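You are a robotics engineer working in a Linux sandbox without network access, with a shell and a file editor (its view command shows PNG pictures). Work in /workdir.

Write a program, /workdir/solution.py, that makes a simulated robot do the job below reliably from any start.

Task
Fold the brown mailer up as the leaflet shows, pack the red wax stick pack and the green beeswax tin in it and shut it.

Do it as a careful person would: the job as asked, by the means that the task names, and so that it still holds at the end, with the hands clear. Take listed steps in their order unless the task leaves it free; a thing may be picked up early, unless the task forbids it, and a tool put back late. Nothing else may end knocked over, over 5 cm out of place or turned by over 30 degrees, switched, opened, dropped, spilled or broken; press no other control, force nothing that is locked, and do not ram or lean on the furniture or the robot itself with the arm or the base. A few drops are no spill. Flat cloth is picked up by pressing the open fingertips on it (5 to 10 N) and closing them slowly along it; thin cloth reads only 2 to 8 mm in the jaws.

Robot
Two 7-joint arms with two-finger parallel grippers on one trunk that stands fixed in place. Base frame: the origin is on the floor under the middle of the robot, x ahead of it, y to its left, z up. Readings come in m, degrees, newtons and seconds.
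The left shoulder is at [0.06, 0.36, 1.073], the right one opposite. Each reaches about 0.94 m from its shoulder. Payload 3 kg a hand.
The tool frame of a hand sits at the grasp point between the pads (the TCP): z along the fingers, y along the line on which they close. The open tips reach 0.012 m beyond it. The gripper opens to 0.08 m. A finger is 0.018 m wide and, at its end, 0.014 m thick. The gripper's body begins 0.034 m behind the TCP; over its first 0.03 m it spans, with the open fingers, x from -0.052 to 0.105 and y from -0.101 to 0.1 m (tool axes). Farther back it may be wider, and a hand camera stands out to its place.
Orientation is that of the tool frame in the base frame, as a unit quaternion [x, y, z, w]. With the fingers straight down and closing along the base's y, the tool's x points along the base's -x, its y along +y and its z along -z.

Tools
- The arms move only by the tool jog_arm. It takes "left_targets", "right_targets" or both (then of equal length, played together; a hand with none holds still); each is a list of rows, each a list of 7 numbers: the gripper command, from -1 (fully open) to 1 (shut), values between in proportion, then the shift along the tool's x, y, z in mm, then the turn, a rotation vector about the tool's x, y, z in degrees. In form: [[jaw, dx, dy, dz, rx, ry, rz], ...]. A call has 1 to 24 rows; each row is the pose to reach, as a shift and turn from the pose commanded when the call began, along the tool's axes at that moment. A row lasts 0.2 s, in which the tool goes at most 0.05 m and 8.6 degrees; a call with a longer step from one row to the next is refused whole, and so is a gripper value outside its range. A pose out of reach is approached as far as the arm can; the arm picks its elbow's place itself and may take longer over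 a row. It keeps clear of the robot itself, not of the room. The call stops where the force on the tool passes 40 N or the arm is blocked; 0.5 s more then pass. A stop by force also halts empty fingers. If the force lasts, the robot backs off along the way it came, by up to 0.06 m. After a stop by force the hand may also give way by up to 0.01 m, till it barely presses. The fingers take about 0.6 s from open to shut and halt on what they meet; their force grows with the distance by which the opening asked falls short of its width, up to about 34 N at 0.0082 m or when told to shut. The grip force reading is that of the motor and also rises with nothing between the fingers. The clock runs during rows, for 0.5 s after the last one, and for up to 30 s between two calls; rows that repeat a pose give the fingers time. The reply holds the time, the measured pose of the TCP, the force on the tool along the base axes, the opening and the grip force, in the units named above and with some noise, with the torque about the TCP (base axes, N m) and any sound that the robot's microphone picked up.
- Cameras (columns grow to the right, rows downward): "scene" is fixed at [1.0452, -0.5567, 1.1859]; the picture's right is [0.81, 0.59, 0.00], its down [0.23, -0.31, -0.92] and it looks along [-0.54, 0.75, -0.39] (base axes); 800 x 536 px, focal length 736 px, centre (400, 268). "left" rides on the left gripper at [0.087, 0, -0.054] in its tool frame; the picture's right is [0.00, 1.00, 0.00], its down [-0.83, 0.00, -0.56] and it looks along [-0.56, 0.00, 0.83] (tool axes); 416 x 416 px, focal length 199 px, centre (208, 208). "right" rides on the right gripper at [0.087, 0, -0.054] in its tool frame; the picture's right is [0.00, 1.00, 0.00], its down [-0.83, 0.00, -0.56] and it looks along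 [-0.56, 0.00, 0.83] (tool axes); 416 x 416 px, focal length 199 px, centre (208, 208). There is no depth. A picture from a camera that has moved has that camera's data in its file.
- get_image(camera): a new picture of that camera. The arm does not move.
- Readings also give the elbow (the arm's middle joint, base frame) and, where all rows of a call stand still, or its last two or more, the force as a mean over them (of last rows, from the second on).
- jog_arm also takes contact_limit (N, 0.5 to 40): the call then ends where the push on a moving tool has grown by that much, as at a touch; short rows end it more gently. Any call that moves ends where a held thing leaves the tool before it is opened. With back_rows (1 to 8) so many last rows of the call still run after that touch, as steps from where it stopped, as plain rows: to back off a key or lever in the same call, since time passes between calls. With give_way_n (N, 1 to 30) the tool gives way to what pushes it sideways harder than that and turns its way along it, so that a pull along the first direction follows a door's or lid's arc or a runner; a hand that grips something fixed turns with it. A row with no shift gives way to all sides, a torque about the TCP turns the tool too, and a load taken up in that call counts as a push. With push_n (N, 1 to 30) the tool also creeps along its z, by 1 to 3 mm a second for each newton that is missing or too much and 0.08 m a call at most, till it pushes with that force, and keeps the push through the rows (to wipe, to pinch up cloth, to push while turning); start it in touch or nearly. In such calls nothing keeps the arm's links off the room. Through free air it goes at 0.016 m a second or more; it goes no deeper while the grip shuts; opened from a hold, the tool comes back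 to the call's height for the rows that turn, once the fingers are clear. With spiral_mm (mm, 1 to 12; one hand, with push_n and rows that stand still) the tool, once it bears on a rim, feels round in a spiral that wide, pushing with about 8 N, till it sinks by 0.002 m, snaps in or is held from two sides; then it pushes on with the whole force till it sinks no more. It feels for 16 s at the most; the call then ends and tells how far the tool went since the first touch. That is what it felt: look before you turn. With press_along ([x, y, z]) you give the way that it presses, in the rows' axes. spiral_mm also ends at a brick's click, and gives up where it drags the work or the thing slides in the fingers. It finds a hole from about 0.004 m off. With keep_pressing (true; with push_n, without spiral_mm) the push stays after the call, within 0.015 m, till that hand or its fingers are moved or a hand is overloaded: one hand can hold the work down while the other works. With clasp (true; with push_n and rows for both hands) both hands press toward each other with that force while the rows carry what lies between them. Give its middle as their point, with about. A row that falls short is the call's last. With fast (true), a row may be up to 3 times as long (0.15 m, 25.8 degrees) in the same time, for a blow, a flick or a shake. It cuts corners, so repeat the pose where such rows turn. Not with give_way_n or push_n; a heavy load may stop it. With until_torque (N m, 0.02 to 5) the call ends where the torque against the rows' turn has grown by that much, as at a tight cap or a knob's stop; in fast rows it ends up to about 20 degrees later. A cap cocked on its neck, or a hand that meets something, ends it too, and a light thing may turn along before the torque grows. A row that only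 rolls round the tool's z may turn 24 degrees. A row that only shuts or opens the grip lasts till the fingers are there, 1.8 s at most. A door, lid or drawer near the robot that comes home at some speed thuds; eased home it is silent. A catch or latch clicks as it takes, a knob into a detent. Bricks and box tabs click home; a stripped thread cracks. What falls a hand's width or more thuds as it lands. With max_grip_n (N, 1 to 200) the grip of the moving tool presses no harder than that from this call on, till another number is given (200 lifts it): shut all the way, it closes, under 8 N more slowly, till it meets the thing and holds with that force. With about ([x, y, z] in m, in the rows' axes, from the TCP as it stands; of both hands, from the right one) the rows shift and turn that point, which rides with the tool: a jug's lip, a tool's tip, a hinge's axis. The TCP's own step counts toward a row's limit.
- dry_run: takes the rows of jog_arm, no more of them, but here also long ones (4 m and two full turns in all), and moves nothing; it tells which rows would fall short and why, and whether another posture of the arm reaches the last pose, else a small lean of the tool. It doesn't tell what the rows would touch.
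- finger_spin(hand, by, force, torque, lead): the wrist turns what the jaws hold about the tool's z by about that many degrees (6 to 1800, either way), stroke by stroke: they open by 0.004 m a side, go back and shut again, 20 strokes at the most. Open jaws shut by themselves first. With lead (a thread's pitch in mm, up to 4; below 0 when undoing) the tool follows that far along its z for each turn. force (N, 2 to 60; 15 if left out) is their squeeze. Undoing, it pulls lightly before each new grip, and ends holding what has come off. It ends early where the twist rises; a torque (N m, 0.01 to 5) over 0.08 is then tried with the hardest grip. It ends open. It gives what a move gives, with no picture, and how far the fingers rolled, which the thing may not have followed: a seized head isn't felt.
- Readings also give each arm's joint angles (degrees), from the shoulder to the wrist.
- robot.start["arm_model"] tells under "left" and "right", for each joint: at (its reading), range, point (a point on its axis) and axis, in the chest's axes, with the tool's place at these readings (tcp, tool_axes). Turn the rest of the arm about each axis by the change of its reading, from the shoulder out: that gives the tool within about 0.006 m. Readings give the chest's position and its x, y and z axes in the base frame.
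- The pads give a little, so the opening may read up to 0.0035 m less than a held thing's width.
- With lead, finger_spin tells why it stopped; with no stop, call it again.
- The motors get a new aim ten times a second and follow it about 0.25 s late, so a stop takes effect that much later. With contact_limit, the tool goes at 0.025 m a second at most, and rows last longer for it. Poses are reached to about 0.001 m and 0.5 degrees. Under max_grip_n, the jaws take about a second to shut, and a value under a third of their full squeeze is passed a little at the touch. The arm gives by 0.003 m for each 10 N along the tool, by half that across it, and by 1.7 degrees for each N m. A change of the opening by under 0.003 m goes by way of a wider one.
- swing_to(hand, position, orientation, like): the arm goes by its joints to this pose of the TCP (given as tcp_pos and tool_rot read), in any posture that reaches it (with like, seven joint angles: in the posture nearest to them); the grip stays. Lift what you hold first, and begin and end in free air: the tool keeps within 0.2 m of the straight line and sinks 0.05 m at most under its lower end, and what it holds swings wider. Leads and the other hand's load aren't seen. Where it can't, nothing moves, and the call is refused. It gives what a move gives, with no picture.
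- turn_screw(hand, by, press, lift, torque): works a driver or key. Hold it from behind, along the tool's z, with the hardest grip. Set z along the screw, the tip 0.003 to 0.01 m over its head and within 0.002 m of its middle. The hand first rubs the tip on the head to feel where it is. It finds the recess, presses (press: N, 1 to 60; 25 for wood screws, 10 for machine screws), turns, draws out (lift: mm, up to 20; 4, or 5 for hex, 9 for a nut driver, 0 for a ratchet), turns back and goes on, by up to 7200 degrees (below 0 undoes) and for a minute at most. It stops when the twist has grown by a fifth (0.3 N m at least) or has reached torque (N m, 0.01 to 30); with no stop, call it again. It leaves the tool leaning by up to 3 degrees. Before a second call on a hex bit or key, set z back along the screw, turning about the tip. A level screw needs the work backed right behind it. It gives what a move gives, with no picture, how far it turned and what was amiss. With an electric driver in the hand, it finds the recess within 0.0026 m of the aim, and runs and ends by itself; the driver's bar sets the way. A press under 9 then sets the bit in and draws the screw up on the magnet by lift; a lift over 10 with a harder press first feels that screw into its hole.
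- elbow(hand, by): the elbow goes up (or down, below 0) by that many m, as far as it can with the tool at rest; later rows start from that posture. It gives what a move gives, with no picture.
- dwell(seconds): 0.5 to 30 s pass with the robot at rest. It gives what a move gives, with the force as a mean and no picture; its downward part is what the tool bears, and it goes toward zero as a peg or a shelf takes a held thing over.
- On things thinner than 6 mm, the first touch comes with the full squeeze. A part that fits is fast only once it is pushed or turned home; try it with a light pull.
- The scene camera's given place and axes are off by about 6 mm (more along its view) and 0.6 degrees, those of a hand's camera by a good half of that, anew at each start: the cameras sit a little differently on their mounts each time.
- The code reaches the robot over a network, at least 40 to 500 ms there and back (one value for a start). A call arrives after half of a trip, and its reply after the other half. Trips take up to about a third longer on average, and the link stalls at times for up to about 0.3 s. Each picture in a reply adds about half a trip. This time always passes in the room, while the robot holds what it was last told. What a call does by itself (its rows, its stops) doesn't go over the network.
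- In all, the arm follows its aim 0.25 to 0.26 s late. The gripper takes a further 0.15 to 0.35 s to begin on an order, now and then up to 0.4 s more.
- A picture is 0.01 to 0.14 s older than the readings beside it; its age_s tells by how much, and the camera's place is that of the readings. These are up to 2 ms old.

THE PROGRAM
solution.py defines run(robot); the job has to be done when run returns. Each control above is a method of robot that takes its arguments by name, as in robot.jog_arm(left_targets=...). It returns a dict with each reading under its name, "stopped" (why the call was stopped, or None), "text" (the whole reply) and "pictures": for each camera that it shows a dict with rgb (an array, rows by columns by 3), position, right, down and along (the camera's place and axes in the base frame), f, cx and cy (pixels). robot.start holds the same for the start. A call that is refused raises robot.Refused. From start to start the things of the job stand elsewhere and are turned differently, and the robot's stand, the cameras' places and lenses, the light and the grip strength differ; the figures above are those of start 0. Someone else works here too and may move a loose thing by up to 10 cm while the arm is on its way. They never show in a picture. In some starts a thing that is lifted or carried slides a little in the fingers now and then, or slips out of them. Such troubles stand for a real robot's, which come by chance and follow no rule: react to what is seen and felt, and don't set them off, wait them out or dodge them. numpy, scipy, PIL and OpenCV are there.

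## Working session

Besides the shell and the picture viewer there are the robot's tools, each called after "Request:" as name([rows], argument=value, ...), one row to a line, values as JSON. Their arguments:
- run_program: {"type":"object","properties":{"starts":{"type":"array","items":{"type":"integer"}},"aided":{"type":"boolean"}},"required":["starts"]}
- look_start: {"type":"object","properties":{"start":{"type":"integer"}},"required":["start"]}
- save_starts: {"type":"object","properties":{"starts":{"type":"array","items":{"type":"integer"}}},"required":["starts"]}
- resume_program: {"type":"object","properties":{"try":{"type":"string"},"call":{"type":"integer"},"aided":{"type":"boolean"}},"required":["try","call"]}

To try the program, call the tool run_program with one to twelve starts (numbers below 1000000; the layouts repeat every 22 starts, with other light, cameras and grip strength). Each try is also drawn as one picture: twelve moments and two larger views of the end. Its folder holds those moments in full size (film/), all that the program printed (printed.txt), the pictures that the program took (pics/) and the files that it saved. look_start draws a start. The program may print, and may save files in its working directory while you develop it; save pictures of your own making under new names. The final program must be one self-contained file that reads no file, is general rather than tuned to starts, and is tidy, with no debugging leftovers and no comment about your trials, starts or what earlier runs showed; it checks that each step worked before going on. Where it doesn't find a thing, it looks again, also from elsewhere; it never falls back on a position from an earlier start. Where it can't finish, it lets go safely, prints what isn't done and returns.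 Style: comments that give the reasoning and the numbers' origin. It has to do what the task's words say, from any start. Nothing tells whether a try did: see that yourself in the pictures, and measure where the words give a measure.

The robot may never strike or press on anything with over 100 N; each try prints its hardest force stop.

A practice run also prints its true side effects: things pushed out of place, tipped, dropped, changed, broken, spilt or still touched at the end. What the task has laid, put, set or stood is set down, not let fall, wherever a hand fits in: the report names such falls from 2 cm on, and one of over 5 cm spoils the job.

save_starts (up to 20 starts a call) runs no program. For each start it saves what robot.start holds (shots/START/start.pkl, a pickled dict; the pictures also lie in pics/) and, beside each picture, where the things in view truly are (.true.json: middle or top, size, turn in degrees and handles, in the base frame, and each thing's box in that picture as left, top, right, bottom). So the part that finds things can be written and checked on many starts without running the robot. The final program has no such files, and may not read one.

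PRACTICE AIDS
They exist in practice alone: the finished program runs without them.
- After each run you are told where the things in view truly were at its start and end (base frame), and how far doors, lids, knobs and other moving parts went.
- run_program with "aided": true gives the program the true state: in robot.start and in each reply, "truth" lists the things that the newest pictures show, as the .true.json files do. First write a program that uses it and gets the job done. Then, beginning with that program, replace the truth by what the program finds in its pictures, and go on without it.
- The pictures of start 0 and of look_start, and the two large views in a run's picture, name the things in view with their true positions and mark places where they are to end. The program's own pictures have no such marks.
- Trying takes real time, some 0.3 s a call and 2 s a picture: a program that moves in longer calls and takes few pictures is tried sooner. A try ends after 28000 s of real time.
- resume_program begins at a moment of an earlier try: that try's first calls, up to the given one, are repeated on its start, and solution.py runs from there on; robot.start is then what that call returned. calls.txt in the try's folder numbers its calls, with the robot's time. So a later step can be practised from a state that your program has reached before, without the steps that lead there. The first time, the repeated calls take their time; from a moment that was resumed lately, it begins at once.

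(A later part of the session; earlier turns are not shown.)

```bash
cd /workdir; cat src/h_job.py; cat dev/main.py
```

```text
from g_track import *  #DEV


# ---------------------------------------------------------------------------------------------
# The job
# ---------------------------------------------------------------------------------------------

class Moved(Amiss):
    """The thing is no longer where the step was planned for."""


def glance(g):
    views = [g.view(name) for name in g.cameras]
    g.record('glance')  #DEV
    return views


def look_round(g, thing, expect={}):
    """Look for a thing from above, with the hands turned this way and that."""
    views = []
    for azimuth in (65, 135, 100):
        if go(g, stations(g, azimuth)):
            views += glance(g)
            if track(g, thing, views, expect, within=450):
                return
    raise Stop(f'{thing.name} is nowhere to be seen')


def observe(g, thing, expect={}):
    """Find a thing again, and see whether the goods on the table are still in their places."""
    views = glance(g)
    if not track(g, thing, views, expect):
        look_round(g, thing, expect)
    for good in g.goods:
        if good not in (thing, g.held) and good['z'] == 0:
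            track(g, good, views, sure=True)


def perform(g, thing, step, ways, avoid=(), near=(), arrived=None):
    """Do a step on a thing in the first of its ways that is ample, else in the best; gives that way.

    The step gets the thing's pose, which is corrected by a last look once the hands are there."""
    M = thing.pose
    blocks = [b for t in avoid for b in t.blocks()]

    def look_again():
        views = glance(g)
        # If it fails to show twice running, and was found in between, it is only hidden by the hands.
        missed_before, thing.missed = thing.missed, not track(g, thing, views)
        if thing.missed and not missed_before or (gap(M, thing.pose) > A([15, 6])).any():
            raise Moved(f'{thing.name} is not where it was')
        for good in avoid:
            place = good.pose
            if good is not g.box and track(g, good, views, sure=True) and gap(place, good.pose)[0] > 15:
                raise Moved(f'{good.name} is not where it was')
        M[:] = thing.pose
        if arrived:
            arrived(views)

    def options():
        poor = []
        for way in ways:
            if len(poor) == 16:
                break
            ghost = Ghost(g, step, M, *way)
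            if block_gap(g.fixed + blocks, ghost.swept()) > 0:
                found = plans(g, ghost, [*blocks, *near])
                option = found[0][0], [joints for margin, joints in found if margin > min(found[0][0] - 5, 8)], way
                if option[0] >= AMPLE:
                    yield option
                elif option[0] > -3:
                    poor.append(option)
        yield from sorted(poor, key=lambda o: -o[0])

    for margin, g.postures, way in options():
        g.begin(step, M, margin, way)  #DEV
        g.arrived = look_again
        try:
            step(g, M, *way)
            return way
        except Blocked:
            continue
        finally:
            g.arrived = None
    raise Blocked(f'{thing.name} is out of reach')


def go(g, ways):
    """Take the hands to the first set of poses that is within reach and clear."""
    for poses in ways:
        ghost = Ghost(g, lambda ghost: ghost.enter(poses))
        g.postures = [joints for margin, joints in plans(g, ghost) if margin > 8]
        if g.postures and block_gap(g.fixed, ghost.swept()) > 25:
            try:
                g.enter(poses)
                return True
            except Blocked:
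                continue
    return False


def retreat(g):
    """Let go of the card and draw both hands back and up out of whatever they touch."""
    for h in HANDS:
        g.cmd[h] = g.cmd[h] if max(gap(g.cmd[h], g.pose(h))) < 20 else g.pose(h)
    low = [h for h in HANDS if g.pose(h)[2, 3] < TABLE + 235]
    for h in sorted(low, key=lambda h: np.linalg.norm(g.force(h))):
        try:
            F = g.force(h)
            g.nudge(h, F / 2.5 + F / max(np.linalg.norm(F), 2) * 4, step=3)
            if g.held is None and g.open[h] < 35 and g.width(h) > 2:
                g.move({h: g.cmd[h]}, opening=70, hold=3, max_grip_n=200)
            g.nudge(h, -25 * g.cmd[h][:3, 2], step=6)
            g.nudge(h, (0, 0, max(20, TABLE + 150 - g.cmd[h][2, 3])), step=20)
        except Amiss:
            continue


def stations(g, azimuth):
    """Pairs of poses from which both hand cameras see the table, turned outward by about azimuth."""
    centre = apply(g.box.pose, (0, 60, 0)) * (1, .5, 1)
    for back, turn in itertools.product((0, 60, 120, 180), (0, -15, 15)):
        way = {h: A([-cd(azimuth + turn), s * sd(azimuth + turn), 0]) for h, s in zip(HANDS, (1, -1))}
        yield {h: T(centre + (-back, 190 * np.sign(d[1]), 250) + (70 * d[0], 0, 0), axes(DOWN, d)) for h, d in way.items()}


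def survey(g):
    """Find everything. Seen from hands that are turned differently, the flat blank also calibrates the cameras."""
    views = [g.view(name, picture) for name, picture in g.robot.start['pictures'].items()]
    locate_all(g, views)
    for azimuth in (65, 135):
        if go(g, stations(g, azimuth)):
            views += glance(g)
    locate_all(g, views)
    for thing in (g.box, *g.goods):
        if not track(g, thing, views):
            look_round(g, thing)


def moves_to(g, shape, place):
    """The step that moves a mailer of this shape, and its ways."""
    if shape.get('front', 0) < 40:
        turns = sorted(itertools.product((270, 180, 0, 90), repeat=2), key=lambda t: (t[0] != 270) + (t[1] != 270))
        best = 1 if wrap(yaw_of(place) - g.box['yaw']) < 0 else -1  # these corners turn it by the flaps' long edges
        return slide_blank, [(place, h, t, sense) for t in turns for sense in (best, -best) for h in HANDS]
    if shape.get(('outer', -1), 0) < 80:
        return drag_by_front, [(place, h, m, shape['front']) for h in HANDS[::-1] for m in (1, -1)]
    return drag_by_side, [(place, h, m) for h, m in ANY_SIDE if shape.get(('outer', m), 0) >= 80]


def differs(a, b):
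    return (gap(a, b) > A([14, 4])).any()


def ground_needed(g, stage, here, shape):
    """Spheres round all that passes low over the table while the mailer is brought to a stage and folded there."""
    outline = outline_balls(shape, 6)
    balls = [carried(lerp(here, stage.place, t), outline) for t in np.linspace(0, 1, 12)]
    if differs(here, stage.place):
        step, ways = moves_to(g, shape, stage.place)
        balls.append(Ghost(g, step, here, *ways[0]).swept())
    if stage is not g.stages[-1]:  # by then the goods are packed
        balls += [carried(stage.place, fold.zone(g, fold.way)[0]) for fold in stage.folds]
    balls = np.vstack(balls)
    return balls[balls[:, 2] - balls[:, 3] < TABLE + 26]


def turns_for(good):
    """The turns about a good at which a hand can grip it."""
    return (0, 180) if good.colour == 'red' else range(0, 360, 45)


def reaches(h, p, lean=0):
    """Whether a hand gets to a place on the table: 775 from its shoulder if it points down, less a margin."""
    return np.linalg.norm(p[..., :2] - (60, 360 if h == 'left' else -360), axis=-1) < 755 + 200 * sd(lean)


def grips(good, *places, leans=(0, 32)):
    """The hands, turns and leans with which a good may be gripped at all of these places."""
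    for lean, h in itertools.product(leans, HANDS if places[-1][1, 3] > 0 else HANDS[::-1]):
        for turn in turns_for(good):
            outward_by = [(M[:3, :3] @ (cd(turn), sd(turn), 0))[:2] @ unit(M[:2, 3] - (60, 360 if h == 'left' else -360)) for M in places]
            if all(reaches(h, M[:3, 3], lean * k) for M, k in zip(places, outward_by)) and (not lean or min(outward_by) > 0):
                yield h, turn, lean


def rim_of(good):
    points = np.vstack([rim(good.outline, 25)[0], good.outline])
    return np.c_[points, np.zeros(len(points))]


def gaps_to(balls, more=None):
    """A function that tells how far points on the table are from the spheres, seen from above, or from more."""
    plan = np.ones((600, 600), np.uint8)  # 3 mm cells, from x = -300 and y = -900 on
    for x, y, _, r in balls:
        cv2.circle(plan, (round(y / 3) + 300, round(x / 3) + 100), round(r / 3), 0, -1)
    field = 3 * np.minimum(cv2.distanceTransform(plan, cv2.DIST_L2, 5), 600)
    return lambda p: np.minimum(map_coordinates(field, (p[..., 0] / 3 + 100, p[..., 1] / 3 + 300), order=1, mode='nearest'),
                                more(p) if more else np.inf)


def box_blocks(g, B):
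    """Blocks round the mailer as it is folded now, if it stood at B."""
    return [(B @ inv(g.box.pose) @ F, half) for F, half in g.box.blocks()]


def can_fetch(g, good, M, blocks, leans=(0,)):
    """Whether a hand gets at a good that lies at M among these blocks."""
    ghosts = (Ghost(g, grip, M, good, h, turn, 8, lean) for h, turn, lean in grips(good, M, leans=leans))
    return any(block_gap(g.fixed + blocks, ghost.swept()) > 3 and plans(g, ghost, blocks)[0][0] > 8 for ghost in ghosts)


def open_box(B):
    return upright_lid(B) + [(B @ T((0, 0, 32)), A([90, 53, 32]))]


def ways_aside(g, good, mate, needed, later, choosy):
    """Ways to carry a good to places off the ground needed now, those that stay free longest first."""
    yaws = good['yaw'] + np.arange(-90, 90, 15) if good.colour == 'red' else good['yaw'] + A([0, 45, -45])
    spots = apply(g.table, grid(*(np.arange(-h, h, 8) for h in TABLE_HALF)).reshape(-1, 3))
    spots = spots[np.any([reaches(h, spots, 0 if choosy else 20) & reaches(h, good.pose[:3, 3], 32) for h in HANDS], 0)]
    rims = spots[:, None, None] + A([rim_of(good) @ rot_z(yaw).T for yaw in yaws])
    edge = (TABLE_HALF - np.abs(apply(inv(g.table), rims)[..., :2])).min((2, 3))
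    beside = gaps_to(np.c_[apply(mate.pose, rim_of(mate)), np.full(len(rim_of(mate)), 15)])
    now, then, apart = (gaps(rims).min(2) for gaps in (needed, later, beside))
    behind = A([block_gap(g.fixed, A([*p, 45])) for p in up(np.eye(4), 40)[:3, 3] + spots])[:, None]
    merit = np.minimum(now, 20) + 4 * np.minimum(then, 12) + np.minimum(apart, 25) + 1.5 * np.minimum(edge, 30) \
        + np.minimum(behind, 40) / 2 - np.linalg.norm(spots - good.pose[:3, 3], axis=1)[:, None] / 15 - np.abs(yaws - good['yaw']) / 20
    merit[(now < 8) | (apart < 3) | (edge < 12) | (behind < 5)] = -np.inf
    for _ in range(25 if merit.size else 0):
        i, j = np.unravel_index(merit.argmax(), merit.shape)
        if merit[i, j] == -np.inf:
            break
        g.aside = f'   aside {good.colour} now {now[i, j]:.0f} then {then[i, j]:.0f} apart {apart[i, j]:.0f} edge {edge[i, j]:.0f}'  #DEV
        merit[np.ix_(np.linalg.norm(spots - spots[i], axis=1) < 30, np.abs(yaws - yaws[j]) < 25)] = -np.inf
        there = on_table(*spots[i, :2], yaws[j])
        if choosy and not can_fetch(g, good, there, open_box(g.stages[-1].place)):
            continue
        path = np.c_[np.linspace(good.pose[:3, 3], spots[i], 20), np.full(20, np.linalg.norm(good.outline, axis=1).max())]
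        height = 12 if block_gap(mate.blocks(), path) > 3 else 26
        if g.box['front'] > 10 and block_gap(g.box.blocks()[1:], path + (0, 0, 60, 0)) < 5:
            height = 75
        for way in grips(good, good.pose, there):
            yield there, good, *way, height


def move_box(g, place):
    perform(g, g.box, *moves_to(g, g.box.shape, place), [t for t in g.goods if t['z'] == 0])
    g.box.put_at(place)
    observe(g, g.box)


def on_ground(gaps, good):
    return good['z'] == 0 and gaps(apply(good.pose, rim_of(good))).min() < 4


def make_way_for(g, good):
    """Draw the mailer off a good that lies too near it to be gripped."""
    here, outline = g.box.pose, outline_balls(g.box.shape)
    for far, way, turn in itertools.product((40, 80, 120, 160), range(0, 360, 30), (0, 20, -20)):
        B = T((far * cd(way), far * sd(way), 0)) @ here @ T(R=rot_z(turn))
        if inside_table(g, apply(B, grid((-88, 88), (-51, 51)))) < 15 or block_gap(g.fixed, carried(B, outline)) < 15:
            continue
        path = np.vstack([carried(lerp(here, B, t), outline) for t in np.linspace(.2, 1, 5)])
        if not any(on_ground(gaps_to(path[path[:, 2] < TABLE + 26]), t) for t in g.goods) and can_fetch(g, good, good.pose, box_blocks(g, B), (0, 32)):
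            try:
                return move_box(g, B)
            except Blocked:
                continue
    raise Blocked(f'{good.name} is out of reach')


def put_aside(g, good, needed, later):
    mate, = (t for t in g.goods if t is not good)
    if not can_fetch(g, good, good.pose, g.box.blocks(), (0, 32)):
        return make_way_for(g, good)
    if not can_fetch(g, good, good.pose, g.box.blocks() + mate.blocks(), (0, 32)):
        good, mate = mate, good
        needed = gaps_to(np.c_[mate.pose[None, :3, 3], 90], needed)
    for choosy in (True, False):
        try:
            perform(g, good, set_aside, ways_aside(g, good, mate, needed, later, choosy), (mate, g.box))
            g.note(g.aside)  #DEV
            return observe(g, good)
        except Blocked:
            if not choosy:
                raise


def set_down(g):
    """Lower the good that is held till it meets something, and let go."""
    h = g.grasp[0]
    with contextlib.suppress(Amiss):
        g.nudge(h, (0, 0, TABLE + GRIP_HEIGHT - g.cmd[h][2, 3]), step=5, contact_limit=6)
    release(g, h, g.held.width + 10)


def recover(g, trouble, keep=False):
    """Get the hands clear after a trouble. A good that is still held is set down, unless it is to be kept."""
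    print('Trouble:', trouble)
    g.note('TROUBLE', trouble)  #DEV
    if g.held:
        g.dwell(1)  # empty fingers close
        if g.width(g.grasp[0]) < g.held.width - 8:
            out_of_hand(g)
        elif not keep:
            set_down(g)
    if not isinstance(trouble, (Moved, Blocked)):
        retreat(g)
    elif isinstance(trouble, Blocked):
        go(g, [REST])


def prepare(g, stage):
    """Bring the mailer to the stage's place, with the goods out of the way."""
    coming = g.stages[g.stages.index(stage):]
    here = g.box.pose
    for s in coming:
        if s.place is None:
            find_place(g, s, here)
        here = s.place
    for attempt in range(9):
        needed = gaps_to(ground_needed(g, stage, g.box.pose, g.box.shape))
        in_way = [t for t in g.goods if on_ground(needed, t)]
        if stage is g.stages[-1] and not in_way:
            in_way = [t for t in g.goods if t['z'] == 0 and not can_fetch(g, t, t.pose, open_box(stage.place))]
        try:
            if in_way:
                later = [ground_needed(g, b, a.place, b.shape) for a, b in zip(coming, coming[1:])]
                put_aside(g, in_way[attempt % len(in_way)], needed, gaps_to(np.vstack([np.empty((0, 4)), *later]), needed))
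            elif differs(g.box.pose, stage.place) and g.box['tilt'] < 10:
                move_box(g, stage.place)
            else:
                return
        except Amiss as trouble:
            recover(g, trouble)
            for thing in (g.box, *in_way):
                observe(g, thing)
    raise Stop('there is no room to work on the mailer')


def is_made(g, fold):
    return all(g.box[k] >= a for k, a in fold.least.items()) and g.box['tilt'] + g.box['back'] >= .6 * fold.leaves.get('tilt', -1)


def make_fold(g, stage, fold):
    clicks = g.clicks
    for attempt in range(6):
        ways = sorted(fold.ways, key=lambda way: way != fold.way)
        try:
            perform(g, g.box, fold.step, ways, [t for t in g.goods if t['z'] == 0], fold.near(g.box.pose))
        except Amiss as trouble:
            recover(g, trouble)
            if isinstance(trouble, (Moved, Blocked)):
                observe(g, g.box)
                stage.place = None
                prepare(g, stage)
                continue
        expect = fold.leaves
        if fold.step is roll_side:
            # Pictures can hardly tell a latched wall from one that stands half open, but the tab clicks.
            m = fold.way[1]
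            if g.clicks > clicks:
                g.box.latch(m)
            expect = {} if g.clicks > clicks else {('outer', m): 88, ('top', m): 48, ('inner', m): 104}
        before = dict(g.box.state)
        observe(g, g.box, expect)
        if not is_made(g, fold) and fold.step is not roll_side:
            g.box.state.update({k: before.get(k, 0) for k in expect})
            look_round(g, g.box, expect)
        g.st('after', fold.name)  #DEV
        if is_made(g, fold):
            return
        g.not_done(fold)  #DEV
    raise Stop(f'{fold.name} would not fold')


def is_packed(g, good):
    x, y, _ = apply(inv(g.box.pose), good.pose[:3, 3])
    return abs(x) < 60 and abs(y) < 28


def pack(g, good):
    mate, = (t for t in g.goods if t is not good)
    for _ in range(7):
        try:
            if g.held is None:
                good.state['z'] = CARD * is_packed(g, good)
                observe(g, good)
                good.state['z'] = CARD * is_packed(g, good)
                if is_packed(g, good):
                    return
                hands = sorted(HANDS, key=lambda h: (h == 'left') != (good['y'] > -60))
                hands = [h for h in hands if margin_of(g, upright_lid(g.box.pose), lay_in, g.box.pose, good, h, -1, [0]) > 5]
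                perform(g, good, pick_up, [(good, h, t) for h in hands for t in turns_for(good)], (mate, g.box))
            shift = [0]
            perform(g, g.box, lay_in, [(good, g.grasp[0], -1, shift)], near=upright_lid(g.box.pose),
                    arrived=lambda views: shift.insert(0, slid(g, views)))
        except Amiss as trouble:
            recover(g, trouble, keep=True)
            observe(g, g.box)
            if g.held is None:
                observe(g, good)
                if not is_packed(g, good):
                    prepare(g, g.stages[-1])
    raise Stop(f'{good.name} could not be packed')


def do_job(g, todo):
    """Work through the stages, striking what is done off the list todo."""
    survey(g)
    for stage in g.stages:
        for fold in stage.folds:
            if g.skip(fold): continue  #DEV
            if fold is stage.folds[0]:
                prepare(g, stage)
                for good in g.goods if stage is g.stages[-1] else ():
                    pack(g, good)
                    todo.remove(good)
            make_fold(g, stage, fold)
            todo.remove(fold)


def run(robot):
    g = Rig(robot)
    g.stages = make_stages()
    todo = [fold for stage in g.stages for fold in stage.folds] + list(g.goods)
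    try:
        do_job(g, todo)
        go(g, [REST])
    except Exception as trouble:  # whatever it is, the hands have to end empty and clear
        g.failed(trouble)  #DEV
        if todo:
            print(f'Stopped: {trouble}. Not done:', ', '.join(dict.fromkeys(item.name for item in todo)))
        with contextlib.suppress(Amiss, robot.Refused):
            if g.held:
                set_down(g)
            retreat(g)
import sys,os,pickle,builtins,time,traceback; sys.path.insert(0,'/workdir/src')
import g_track,h_job
from h_job import *
np.set_printoptions(precision=1,suppress=True,linewidth=200)
_log=open('log.txt','w',buffering=1)
def log(*a): builtins.print(*a,file=_log)
NAMES={'front':'front wall','back':'back wall','lid':'lid','tuck':'tuck flap'}
for m,n in((-1,'left'),(1,'right')):
    NAMES.update({('ear',m,-1):n+' front ear',('ear',m,1):n+' back ear',('wing',m):n+' lid wing',('outer',m):n+' outer wall',('top',m):n+' wall top',('inner',m):n+' inner wall'})
SHORT={k:{'front':'F','back':'B','lid':'lid','tuck':'T'}.get(k) or ''.join(w[0] for w in n.split()) for k,n in NAMES.items()}
TN={'brown':'brown mailer','red':'red wax stick pack','green':'green beeswax tin'}
def true_state(things,colour):
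    t=things.get(TN[colour])
    if not t: return {}
    M=on_table(*A(t['centre'][:2])*1000,t['yaw'])
    if colour!='brown': return dict(x=M[0,3],y=M[1,3],yaw=t['yaw'],z=t['centre'][2]*1000-TABLE-t['size'][2]*500,tilt=t['tilt'])
    M=M@T((0,-51.5*(1-cd(t['tilt']))-1.5*sd(t['tilt']),0))
    s=dict(x=M[0,3],y=M[1,3],yaw=t['yaw'],tilt=t['tilt'])
    s.update({k:things['brown mailer '+n]['now'] for k,n in NAMES.items() if 'brown mailer '+n in things})
    if 'back' in s: s['back']-=s['tilt']
    return s
class DRig(Rig):
    def __init__(s,robot):
        s.n=0; s.things={}; s.B=np.eye(4); s.recs=[]; s.pics={}; s.t0=time.time(); s.strict=False; s.first=0; s.stop_at=99
        model=robot.start if 'arm_model' in robot.start else pickle.load(open('/workdir/dev/model.pkl','rb'))
        for k in ('arm_model','chest position','chest axes'): robot.start.setdefault(k,model[k])
        s.know(robot.start); super().__init__(robot); s.open={h:s.width(h) for h in HANDS}
    def note(s,*a): log(*a)
    def know(s,rep):
        for t in rep.get('truth') or []: s.things[t['name']]=dict(t,t=rep.get('t'))
    def take(s,rep):
        s.n+=1; s.know(rep)
        for c in rep.get('pictures') or {}: s.pics[c]=s.n
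        heard=[l for l in rep['text'].split('\n') if 'heard' in l]
        if heard: log(f'  [{s.n}]',*heard)
        if rep.get('stopped'): log(f'  [{s.n}] STOP',rep['stopped'].replace('the force on the tool passed its limit','limit').replace('(the readings are from after the stop); the commanded pose is now the measured one','')[:110])
        return super().take(rep)
    def begin(s,step,M,margin,way):
        s.B=M; s.step=step.__name__; log(f'[{s.n}] == {step.__name__} m{margin:.0f}',[a for a in way if isinstance(a,(str,int,tuple))],A([*M[:2,3],yaw_of(M)]).round(),f'real {time.time()-s.t0:.0f}')
    def st(s,tag='',*_):
        o=[f"{h[0]}({','.join(f'{v:.1f}' if abs(v)<9.9 else f'{v:.0f}' for v in (inv(s.B)@s.pose(h))[:3,3])}|{','.join(f'{v:.0f}' for v in s.B[:3,:3].T@s.force(h)+0.0)})" for h in HANDS if max(gap(s.pose(h),REST[h]))>9]
        t=true_state(s.things,'brown'); a=''
        if t:
            fresh=lambda k: s.things.get('brown mailer '+NAMES[k],{}).get('t')==s.last['t']
            D=inv(s.B)@on_table(t['x'],t['y'],t['yaw']); a=' '.join(f"{SHORT[k]}={t[k]:.0f}" for k in NAMES if k in t and abs(t[k]-s.__dict__.setdefault('shown',{}).get(k,0))>1.4 and not s.shown.__setitem__(k,t[k]))
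            a+=f" box({D[0,3]:.0f},{D[1,3]:.0f},{yaw_of(D):.0f})"+(f" t{t['tilt']}" if t['tilt'] else '')
        log(f"[{s.n}] {s.last['t']:.0f}s {tag}",*o,a)
    def record(s,tag,**more):
        s.recs.append(dict(tag=tag,n=s.n,step=getattr(s,'step',''),pics=dict(s.pics),balls={h:s.balls(h) for h in HANDS},hands={h:s.pose(h) for h in HANDS},things=pickle.loads(pickle.dumps(s.things)),t=s.last['t'],belief={t.colour:dict(t.state) for t in(s.box,*s.goods)},latched=s.box.latched,errors={k:c.error.copy() for k,c in s.cameras.items()},table=s.table,fixed=s.fixed,held=s.held and s.held.colour,grasp=s.grasp,tracks=[],**more))
        pickle.dump(s.recs,open('recs.pkl','wb'))
    def tracked(s,t,found,expect,sure):
        s.recs[-1]['tracks'].append((t.colour,found,expect,sure,dict(t.state),s.quality)); tr=copy.copy(t); tr.state=true_state(s.things,t.colour); e=''; big=False
        if tr.state:
            D=inv(tr.pose)@t.pose; big=np.hypot(*D[:2,3])>4 and found
            e=f"err({D[0,3]:.1f},{D[1,3]:.1f},{wrap(yaw_of(D),180)*(t.colour!='green'):.1f})"
            if t is s.box: e+=''.join(f" {SHORT.get(k,k)}{t[k]:.0f}/{tr[k]:.0f}" for k in [*NAMES,'tilt'] if abs(t[k]-tr[k])>(4 if k in('front','back','tilt') else 12) or k in expect)
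        else: e=f"at({t['x']:.0f},{t['y']:.0f},{t['yaw']:.0f})"+''.join(f" {SHORT.get(k,k)}{t[k]:.0f}" for k in expect)
        if big or not sure: log(f"  <{len(s.recs)-1}> see {t.colour} {'' if found else 'LOST '}q{s.quality[0]:.2f},{s.quality[1]}{' moved'*s.quality[2]} {e}{' BIG'*int(big)}")
    def skip(s,fold):
        n=[f for st in s.stages for f in st.folds].index(fold)
        if n<s.first or n>=s.stop_at: return True
        s.checkpoint(n)
    def failed(s,e): log('GAVE UP',repr(e)[:300] if isinstance(e,(Stop,Amiss)) else traceback.format_exc())
    def checkpoint(s,n):
        log(f'[{s.n}] CHECKPOINT {n}')
        pickle.dump(dict(n=n,table=s.table,fixed=s.fixed,leaflet=s.leaflet,states=[t.state for t in(s.box,*s.goods)],cams=s.cameras,places=[(st.place,[f.way for f in st.folds]) for st in s.stages],cmd=s.cmd,open=s.open,latched=s.box.latched),open(f'cp{n}.pkl','wb'))
    def restore(s,path):
        c=pickle.load(open(path,'rb')); s.table,s.fixed,s.leaflet,s.cameras=c['table'],c['fixed'],c['leaflet'],c['cams']; s.open=c['open']; s.box.latched=c['latched']
        for t,x in zip((s.box,*s.goods),c['states']): t.state=x
        for st,(p,ways) in zip(s.stages,c['places']):
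            st.place=p
            for f,w in zip(st.folds,ways): f.way=w if w in f.ways else f.ways[0]
        return c['n']
    def not_done(s,fold):
        log('NOT DONE',fold.name)
        if s.strict: raise Stop('not done')
def main(robot,resume=None,last=99,strict=False):
    g=DRig(robot); g.strict=strict; g.stop_at=last; h_job.Rig=lambda r:g; survey=h_job.survey
    def begin(g):
        if resume: g.first=g.restore(resume); balance(g,glance(g)); h_job.observe(g,g.box)
        else: g.pics=dict.fromkeys(g.cameras,0); g.record('start'); survey(g)
    def slid_(g,views):
        d=slid(g,views); t=true_state(g.things,g.held.colour); log(f'   slid {d:.1f}',A(g.quality),t and apply(inv(in_hand(g).pose),(t['x'],t['y'],TABLE+t['z']))); return d
    h_job.survey=begin; h_job.slid=slid_; h_job.run(robot); glance(g); g.st('END')
    log(f'real {time.time()-g.t0:.0f} cpu {time.process_time():.0f}')
```

```bash
cd /workdir; cat src/d_robot.py
```

```text
from c_sight import *  #DEV


# ---------------------------------------------------------------------------------------------
# The robot
# ---------------------------------------------------------------------------------------------

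TIP = T((0, 0, 12))  # the fingertips' end, from the TCP
SHOULDER = {'left': A([60, 360, 1073]), 'right': A([60, -360, 1073])}
DOWN = A([0., 0., -1.])
# Rows of Arm.balls: 6 fingers, 14 gripper body, then its box, camera, stalk and grip, the wrist, the links.
FINGERS, OWN_CAMERA, LINKS = 6, [21, 22], 23
# The forked forearm as spheres: mm to the side of the wrist, mm back from it, radius.
FOREARM = A([(0, 0, 52), (40, 0, 52), (80, 0, 50), (85, 60, 40), (70, 120, 40), (30, 180, 52), (0, 240, 60), (0, 310, 60)])
# A resting hand waits in front of its shoulder, with its camera on the table's middle.
REST = {h: T((405, 345 * s, 1010), axes(DOWN, (-cd(55), s * sd(55), 0))) for h, s in zip(HANDS, (1, -1))}


def with_rest(poses):
    """Add the hands without work. One rests higher and farther out while the other works on its side."""
    def rest(h, s):
        crowded = other(h) in poses and s * poses[other(h)][1, 3] > 130
        return T((10, 150 * s, 100)) @ REST[h] if crowded else REST[h]

    return {h: poses[h] if h in poses else rest(h, s) for h, s in zip(HANDS, (1, -1))}


@functools.cache
def hand_balls(opening, side):
    """Spheres that cover a hand and its wrist, in the frame of its fingertips."""
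    balls = [(0, s * (opening / 2 + y), -d, r) for s in (-1, 1) for y, d, r in ((7, 9, 9), (9, 23, 10), (13, 37, 13))]
    balls += [(0, y, -d, r) for y in np.linspace(-77, 77, 7) for d, r in ((68, 23), (96, 28))]
    balls += [(-36, 0, -76, 22), (88, 0, -82, 22), (55, 0, -100, 16), (0, 68 * side, -145, 24)]
    balls += [(0, 0, -d, 46) for d in (150, 185, 220, 256)]
    return A(balls, float)


class Arm:
    """Kinematics of one arm, from the model that the robot gives at the start. q may be a stack of joint sets."""

    def __init__(self, start, hand):
        model = start['arm_model'][hand]
        chest = T(A(start['chest position']) * 1000, A(start['chest axes']).T)
        self.side = 1 if hand == 'left' else -1
        self.at, self.range = A(model['at']), A(model['range'])
        self.range[3, 1] = 163  # bent further, the forearm comes too near the upper arm
        self.tool = chest @ T(A(model['tcp']) * 1000, axes(model['tool_axes'][2], model['tool_axes'][0])) @ TIP
        axis, point = unit(A(model['axis']) @ chest[:3, :3].T), apply(chest, A(model['point']) * 1000)
        self.lines = np.stack([np.c_[axis, np.zeros(7)], np.c_[point, np.ones(7)]], -1)
        self.twist = A([T(np.cross(p, a), np.cross(np.eye(3), a)) for a, p in zip(axis, point)])
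        self.twist[:, 3, 3] = 0

    def forward(self, q):
        """The hand's pose, and each joint's axis and a point on it."""
        d = np.radians(q - self.at)[..., None, None]
        F = np.eye(4) + np.sin(d) * self.twist + (1 - np.cos(d)) * (self.twist @ self.twist)
        for i in range(1, 7):
            F[..., i, :, :] = F[..., i - 1, :, :] @ F[..., i, :, :]
        placed = F[..., :3, :] @ self.lines
        return F[..., 6, :, :] @ self.tool, placed[..., 0], placed[..., 1]

    def jacobian(self, M, axis, point):
        return np.concatenate([cross(axis, M[..., None, :3, 3] - point) / 1000, .3 * axis], -1)

    def inverse(self, q, goal):
        """The joints near q that reach goal, and the miss in mm (a radian counts as 300)."""
        for _ in range(7):
            M, axis, point = self.forward(q)
            D = goal[..., :3, :3] @ M[..., :3, :3].swapaxes(-1, -2)
            turn = D[..., [2, 0, 1], [1, 2, 0]] - D[..., [1, 2, 0], [2, 0, 1]]
            miss = np.concatenate([(goal - M)[..., :3, 3] / 1000, .15 * turn], -1)
            if np.abs(miss).max() < 3e-4:
                break
            J = self.jacobian(M, axis, point)
            dq = np.degrees(J @ np.linalg.solve(J.swapaxes(-1, -2) @ J + 1e-4 * np.eye(6), miss[..., None]))[..., 0]
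            q = np.clip(q + dq / np.maximum(1, np.abs(dq).max(-1, keepdims=True) / 15), *self.range.T)
        return q, np.linalg.norm(miss, axis=-1) * 1000

    def follow(self, q, goal):
        """The joints after a straight move to goal, and the worst miss on the way."""
        M, worst = self.forward(q)[0], 0
        n = int(max(gap(M, goal) / A([50, 12]))) + 1
        for k in range(n):
            q, miss = self.inverse(q, lerp(M, goal, (k + 1) / n))
            worst = max(worst, miss)
        return q, worst

    def elbow_out(self, q):
        """How far the elbow is swung outward about the line from the shoulder to the wrist."""
        point = self.forward(q)[2]
        line, elbow = unit(point[..., 4, :] - point[..., 0, :]), point[..., 3, :] - point[..., 0, :]
        out = unit(cross(line, DOWN))
        return np.degrees(np.arctan2(self.side * (elbow * out).sum(-1), (elbow * cross(line, out)).sum(-1)))

    def postures(self, goal):
        """Joint sets that reach goal, with the elbow swung outward by 10 to 85 degrees."""
        q = A([-25., 40, 55, 115, -30, 65, -45])  # hand down over the table, far from all limits
        q, _ = self.follow(q, T(goal[:3, 3], axes(goal[:3, 2], self.forward(q)[0][:3, 0])))
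        q[6] = -45
        start, swings, q = self.forward(q)[0], A([40, 55, 25, 70, 10, 85]), np.tile(q, (6, 1))
        for _ in range(12):
            # Along the joint motion that leaves the hand at rest.
            idle = np.linalg.svd(self.jacobian(*self.forward(q)))[0][..., -1]
            now = self.elbow_out(q)
            rate = (self.elbow_out(q + .1 * idle) - now) / .1
            q, _ = self.inverse(np.clip(q + idle * np.clip((swings - now) / rate, -14, 14)[:, None], *self.range.T), start)
        x, y, _ = (goal[:3, 0] @ self.forward(q)[0][:, :3, :3]).T
        q[:, 6] = wrap(q[:, 6] - self.side * np.degrees(np.arctan2(y, x)) + 45) - 45
        # The shoulder reaches the same place with its second joint bent the other way.
        q = np.vstack([q, q * (1, -1, 1, 1, 1, 1, 1) - 180 * np.sign(q) * (1, 0, 1, 0, 0, 0, 0)])
        q, miss = self.inverse(q, goal)
        return q[(miss < 1) & (self.margin(q) > 3)]

    def margin(self, q):
        return np.minimum(q - self.range[:, 0], self.range[:, 1] - q).min(-1)

    def balls(self, q, opening):
        """Spheres that cover the arm from the elbow on."""
        M, axis, point = self.forward(q)
        hand = hand_balls(opening, self.side)
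        elbow, wrist, along, fork = point[..., 3:4, :], point[..., 4:5, :], axis[..., 4:5, :], -self.side * axis[..., 5:6, :]
        along = along * np.sign((along * (wrist - elbow)).sum(-1, keepdims=True))
        centres = np.concatenate([hand[:, :3] @ M[..., :3, :3].swapaxes(-1, -2) + M[..., None, :3, 3],
                                  wrist + FOREARM[:, :1] * fork - FOREARM[:, 1:2] * along,
                                  (wrist + M[..., None, :3, 3] - 219 * M[..., None, :3, 2]) / 2, elbow], -2)
        radii = np.concatenate([hand[:, 3], FOREARM[:, 2], (50, 75)])
        return np.concatenate([centres, np.broadcast_to(radii[:, None], (*centres.shape[:-1], 1))], -1)


def in_sight(camera, balls):
    """The arms' spheres that may stand in a camera's way, with more for the upper arms and the elbows' caps."""
    upper = [np.linspace((*SHOULDER[h], 80), (*balls[h][-1, :3], 115), 4) for h in HANDS]
    return np.vstack([np.delete(balls[h], OWN_CAMERA if h == camera else [], 0) for h in HANDS] + upper)


class Rig:
    """The robot, moved by poses in the base frame, and what it knows of its surroundings."""
    real = True

    def __init__(self, robot):
        self.robot, self.last = robot, dict(robot.start)
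        self.arms = {h: Arm(robot.start, h) for h in HANDS}
        self.cameras = Cameras()
        self.cmd = {h: self.pose(h) for h in HANDS}
        self.open = {h: 80 for h in HANDS}
        self.box, self.goods = Mailer('the mailer'), make_goods()
        self.held = None    # the good that a hand carries
        self.grasp = None   # that hand, and the good's pose in its frame
        self.table = None   # pose of the table top's middle
        self.fixed = []     # blocks round the leaflet and the furniture
        self.postures = []  # the joints in which the coming step may begin, best first
        self.arrived = None  # checks, before the hands touch it, that the thing is still where it was seen
        self.clicks = 0

    def take(self, reply):
        self.last = {k: v for k, v in self.last.items() if 'mean' not in k} | reply
        self.clicks += bool(re.search('heard:.*click', reply['text']))
        return reply

    def pose(self, h):
        return T(A(self.last[h + '_tcp_pos']) * 1000, Rotation.from_quat(self.last[h + '_tool_rot']).as_matrix()) @ TIP

    def joints(self, h):
        return A(self.last[h + '_joint angles'])

    def width(self, h):
        return self.last[h + '_gripper_width'] * 1000

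    def force(self, h):
        return A(self.last.get(h + '_mean force', self.last[h + '_ft_force']))

    def balls(self, h):
        return self.arms[h].balls(self.joints(h), self.width(h))

    def dwell(self, seconds):
        self.take(self.robot.dwell(seconds=seconds))

    def view(self, name, picture=None):
        picture = picture or self.take(self.robot.get_image(camera=name))['pictures'][name]
        return View(self.cameras[name], picture, in_sight(name, {h: self.balls(h) for h in HANDS}))

    def jog(self, rows, **options):
        """One call of jog_arm through these poses; gives why it stopped early, if it did."""
        for h, poses in rows.items():
            jaw = float(np.clip(1 - self.open[h] / 40, -1, 1))
            steps = [TIP @ inv(self.cmd[h]) @ M @ inv(TIP) for M in poses]
            options[h + '_targets'] = [[jaw, *D[:3, 3].tolist(), *Rotation.from_matrix(D[:3, :3]).as_rotvec(degrees=True).tolist()]
                                       for D in steps]
        stopped = self.take(self.robot.jog_arm(**options))['stopped']
        self.cmd.update({h: poses[-1] for h, poses in rows.items()})
        if stopped:
            # After a stop the robot counts from where the hands really are.
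            both = 'passed its limit' in stopped or 'left the tool' in stopped
            self.cmd.update({h: self.pose(h) for h in (HANDS if both else rows)})
        for h in rows:
            # The arm gives by up to 0.5 mm a newton; a wider gap means that it can't follow.
            if (gap(self.cmd[h], self.pose(h)) > A([8, 3]) + np.linalg.norm(self.force(h)) * A([.5, .1])).any():
                self.st(f'held back {A(gap(self.cmd[h], self.pose(h)))} {self.joints(h)}')  #DEV
                self.cmd[h], stopped = self.pose(h), 'a hand is held back'
        return stopped

    def move(self, paths, step=40, turn=8, opening=None, hold=0, **options):
        """Take each hand through its poses, at most step mm and turn degrees a row, then hold some rows."""
        rows = rows_of(self, paths, opening, step, turn)
        rows += [rows[-1]] * hold
        done = jolts = 0
        while done < len(rows):
            left = len(rows) - done
            batch, before = rows[done:done + (left if left <= 24 else min(24, left - 4))], dict(self.cmd)
            stopped = self.jog({h: [row[h] for row in batch] for h in paths}, **options)
            if not stopped:
                done += len(batch)
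                continue
            row = re.search(r'row (\d+)', stopped)
            good = int(row[1]) - 1 if row else len(batch) - 1
            done += good
            if 'passed its limit' in stopped:
                # A brief jolt, as when a finger sticks and slips, lifts both hands: bring them back gently.
                jolts += 2 if any(h + ' hand' in stopped for h in paths) else 1
                before.update(batch[good - 1] if good else {})
                n = min(24, int(max(gap(self.cmd[h], before[h])[0] for h in HANDS) / 1.5) + 2)
                if jolts > 3 or self.jog({h: [lerp(self.cmd[h], before[h], (k + 1) / n) for k in range(n)] for h in HANDS}):
                    raise Amiss('a hand met something')
            elif 'left the tool' in stopped and self.held is None and jolts < 6:
                jolts += 1  # card that was leaning on a finger has come off it
            else:
                raise Amiss(stopped)

    def nudge(self, h, shift, **options):
        self.move({h: T(shift) @ self.cmd[h]}, **options)

    def settle(self, h, goal):
        """Go to goal with the height true to 0.5 mm, which friction in the joints doesn't give at once."""
        self.move({h: goal}, step=1, hold=1)
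        for _ in range(3):
            high = self.pose(h)[2, 3] - goal[2, 3]
            if abs(high) < .5:
                break
            self.nudge(h, .8 * high * DOWN, step=.7, hold=1)

    def press(self, h, newtons, way=DOWN, rate=3.5, most=5, step=.7, travel=13):
        """Creep along way until the hand pushes with that force; rate is the stiffness in N/mm."""
        gone = 0
        for _ in range(7):
            lack = newtons + self.force(h) @ way
            if lack < .15 * newtons:
                return
            if gone > travel:
                break
            gone += min(lack / rate, most)
            self.nudge(h, way * min(lack / rate, most), step=step, hold=2)
        if lack > .5 * newtons:
            raise Amiss('there was nothing to press on')

    def swing(self, h, q, goal, cuts=3):
        """Take the joints straight to q. The robot lets a swing sink by 50 and stray by 200, so a wide one is cut up."""
        qs = np.linspace(self.joints(h), q, 9)
        poses = self.arms[h].forward(qs)[0]
        p = poses[:, :3, 3]
        if not cuts or (p[:, 2].min() > p[[0, -1], 2].min() - 30 and np.linalg.norm(p - np.linspace(p[0], p[-1], 9), axis=1).max() < 150):
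            try:
                reply = self.take(self.robot.swing_to(hand=h, position=(apply(goal, -TIP[:3, 3]) / 1000).tolist(), like=q.tolist(),
                                                      orientation=Rotation.from_matrix(goal[:3, :3]).as_quat().tolist()))
            except self.robot.Refused:
                self.note('  swing refused', qs[0], q)  #DEV
                if not cuts:
                    raise Blocked('the robot finds no way there') from None
            else:
                self.cmd[h] = goal if max(gap(goal, self.pose(h))) < 5 else self.pose(h)
                if reply['stopped']:
                    raise Amiss(reply['stopped'])
                return
        self.swing(h, qs[4], poses[4], cuts - 1)
        self.swing(h, q, goal, cuts - 1)

    def room(self, balls):
        """Gap to the table top, the leaflet and the furniture."""
        return min((balls[..., 2] - balls[..., 3]).min() - TABLE, block_gap(self.fixed, balls))

    def route(self, h, goal, q_goal, others):
        """The lowest way up, across and down that is clear.

        Gives its clearance, the poses above its start and its goal, and the joints at the latter."""
        arm = self.arms[h]
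        things = [b for t in (self.box, *self.goods) if t is not self.held for b in t.blocks()]

        def clear(qs):
            balls = arm.balls(A(qs), self.open[h])
            return A([self.room(balls), block_gap(things, balls), clearance(balls, others)])

        def ladder(q, M):
            rungs, least = [(0, q, M)], np.minimum(clear([q]), 30)
            for k, z in enumerate((70, 140, 210, 280)):
                for back in (0, 60):
                    above = T((-back * (k + 1) / 2, 0, z)) @ M
                    p, miss = arm.follow(q, above)
                    if miss < 1 and arm.margin(p) > 3 and (clear(np.linspace(q, p, 5)[1:]) > least - 3).all():
                        rungs.append((z + back, p, above))
                        break
            return rungs

        best = -np.inf,
        ways = itertools.product(ladder(self.joints(h), self.cmd[h]), ladder(q_goal, goal))
        for a, b in sorted(ways, key=lambda way: way[0][0] + way[1][0]):
            least = clear(np.linspace(a[1], b[1], 15)).min()
            if least > best[0] + 2:
                best = least, a[2], b[2], b[1]
            if least > 35:
                break
        return best

    def enter(self, poses):
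        """Bring the hands, one after the other, to where a step begins; a hand without work rests."""
        poses, known = with_rest(poses), {}

        def routes_to(joints, order):
            at = {h: self.joints(h) for h in HANDS}
            for h in order:
                if np.abs(joints[h] - at[h]).max() > 1:
                    key = h, *joints[h], *at[other(h)]
                    if key not in known:
                        others = self.arms[other(h)].balls(at[other(h)], self.open[other(h)])
                        known[key] = self.route(h, poses[h], joints[h], others)
                        if np.abs(joints[other(h)] - at[other(h)]).max() > 1:  # the other arm may still stand at the goal
                            apart = clearance(self.arms[h].balls(joints[h], self.open[h]), others)
                            known[key] = min(known[key][0], apart - 5), *known[key][1:]
                    at[h] = joints[h]
                    yield h, *known[key]

        best, routes = -np.inf, []
        for joints, order in itertools.product(self.postures[:12], (HANDS, HANDS[::-1])):
            way = list(routes_to(joints, order))
            least = min([r[1] for r in way], default=99)
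            if least > best + 3:
                best, routes = least, way
            if best > 20:
                break
        self.note('  routes', [(h, round(d), round(a[2, 3] - self.cmd[h][2, 3]), round(b[2, 3] - poses[h][2, 3])) for h, d, a, b, q in routes])  #DEV
        if best < 0:
            raise Blocked('the way there is not free')
        for h, _, start, end, q in routes:
            if start is not self.cmd[h]:
                self.move({h: start})
            self.swing(h, q, end)
            if self.cmd[h] is not poses[h]:
                self.move({h: poses[h]})
        self.look()

    def look(self):
        if self.arrived:
            self.arrived()


class Blocked(Amiss):
    """The arms can't get from where they are to where the step begins."""


def rows_of(g, paths, opening, step, turn):
    """Cut the hands' paths into rows that they go through together, and note the opening asked."""
    paths = {h: [path] if isinstance(path, np.ndarray) else path for h, path in paths.items()}
    if opening is not None:
        g.open.update(opening if isinstance(opening, dict) else dict.fromkeys(paths, opening))
    at, rows = g.cmd, []
    for i in range(max(map(len, paths.values()))):
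        to = {h: path[min(i, len(path) - 1)] for h, path in paths.items()}
        n = max(1, int(np.ceil(max(max(gap(at[h], to[h]) / A([step, turn])) for h in to) - 1e-6)))
        rows += [{h: lerp(at[h], to[h], (k + 1) / n) for h in to} for k in range(n)]
        at = to
    return rows


# ---------------------------------------------------------------------------------------------
# Rehearsal: every step is first run without the robot, to choose hands, postures and the place
# ---------------------------------------------------------------------------------------------

class Ghost:
    """Stands in for the Rig in a step, and only notes where the hands go and where they press down."""
    real = False

    def __init__(self, g, step, *args):
        self.cmd, self.open = dict(g.cmd), dict(g.open)
        self.working, self.first, self.track, self.pressed = [], {}, [], []
        step(self, *args)

    def enter(self, poses):
        self.working, self.first = list(poses), with_rest(poses)
        self.cmd.update(self.first)
        self.track.append((dict(self.cmd), dict(self.open)))

    def move(self, paths, opening=None, **_):
        for row in rows_of(self, paths, opening, 50, 15):
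            self.cmd.update(row)
            if max(max(gap(row[h], self.track[-1][0][h]) / A([15, 5])) for h in row) > 1 or self.open != self.track[-1][1]:
                self.track.append((dict(self.cmd), dict(self.open)))

    def settle(self, h, goal):
        self.move({h: goal})

    def press(self, h, newtons, way=DOWN, *_, **__):
        if way is DOWN:
            self.pressed += [apply(self.cmd[h], (0, s * (self.open[h] / 2 + 7), 0)) for s in (-1, 1)]

    def nudge(self, *_, **__):
        pass

    def dwell(self, seconds):
        pass

    def look(self):
        pass

    def st(self, *_):  #DEV
        pass  #DEV

    def swept(self):
        """Spheres that cover all that the hands pass through."""
        balls = np.vstack([carried(cmd[h], hand_balls(opening[h], 1 if h == 'left' else -1))
                           for cmd, opening in self.track for h in self.working])
        return balls[np.unique(np.round(balls / (8, 8, 8, 1)), axis=0, return_index=True)[1]]


def tracks(g, h, ghost, near):
    """For each posture in which the hand can begin a step: its margin, its joints, its spheres throughout.

    The margin is the least of: twice the degrees left to a joint's limit, the degrees by which the
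    fastest joint stays under 70 between two poses, and the mm between the links and the room or
    the blocks in `near`."""
    arm = g.arms[h]
    direct, miss = arm.follow(g.joints(h), ghost.first[h])
    firsts = [direct] if miss < 1 and gap(g.cmd[h], ghost.first[h])[1] < 50 else []
    if h in ghost.working or not firsts:
        firsts += list(arm.postures(ghost.first[h]))
    if not firsts:
        return []
    q, at, margin, balls = A(firsts), None, np.full(len(firsts), 50.), []
    for cmd, opening in ghost.track:
        if cmd[h] is not at:
            at, before, alive = cmd[h], q.copy(), margin > -15
            if not alive.any():
                return []
            q[alive], miss = arm.inverse(q[alive], at)
            margin[alive] = np.min([margin[alive], 2 * arm.margin(q[alive]) - 4 * (h in ghost.working) - miss, 70 - np.abs(q - before)[alive].max(1)], 0)
            now = arm.balls(q, opening[h])
        balls.append(now)
    return [(min(least, g.room(b[:, LINKS:]) - 5, block_gap(near, b[:, LINKS:]) + 5), first, b)
            for least, first, b in zip(margin, firsts, np.stack(balls, 1)) if least > -15]


def plans(g, ghost, near=()):
    """Postures for a rehearsed step, best first: (their least margin, the joints of each arm)."""
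    found = []
    for left, right in itertools.product(*(sorted(tracks(g, h, ghost, near), key=lambda t: -min(t[0], 30))[:6] for h in HANDS)):
        apart = min(clearance(left[2][:, LINKS:], right[2]), clearance(left[2], right[2][:, LINKS:])) - 10
        margins, joints = (left[0], right[0], apart), dict(zip(HANDS, (left[1], right[1])))
        effort = sum(np.abs(q - g.joints(h))[:3].max() / 40 + abs(g.arms[h].elbow_out(q) - 35) / 20 for h, q in joints.items())
        found.append((min(*margins, 22) + np.minimum(margins, 40).sum() / 10 - effort, min(margins), joints))
    return [f[1:] for f in sorted(found, key=lambda f: -f[0])] or [(-99, None)]


def margin_of(g, near, step, *args):
    return plans(g, Ghost(g, step, *args), near)[0][0]
```

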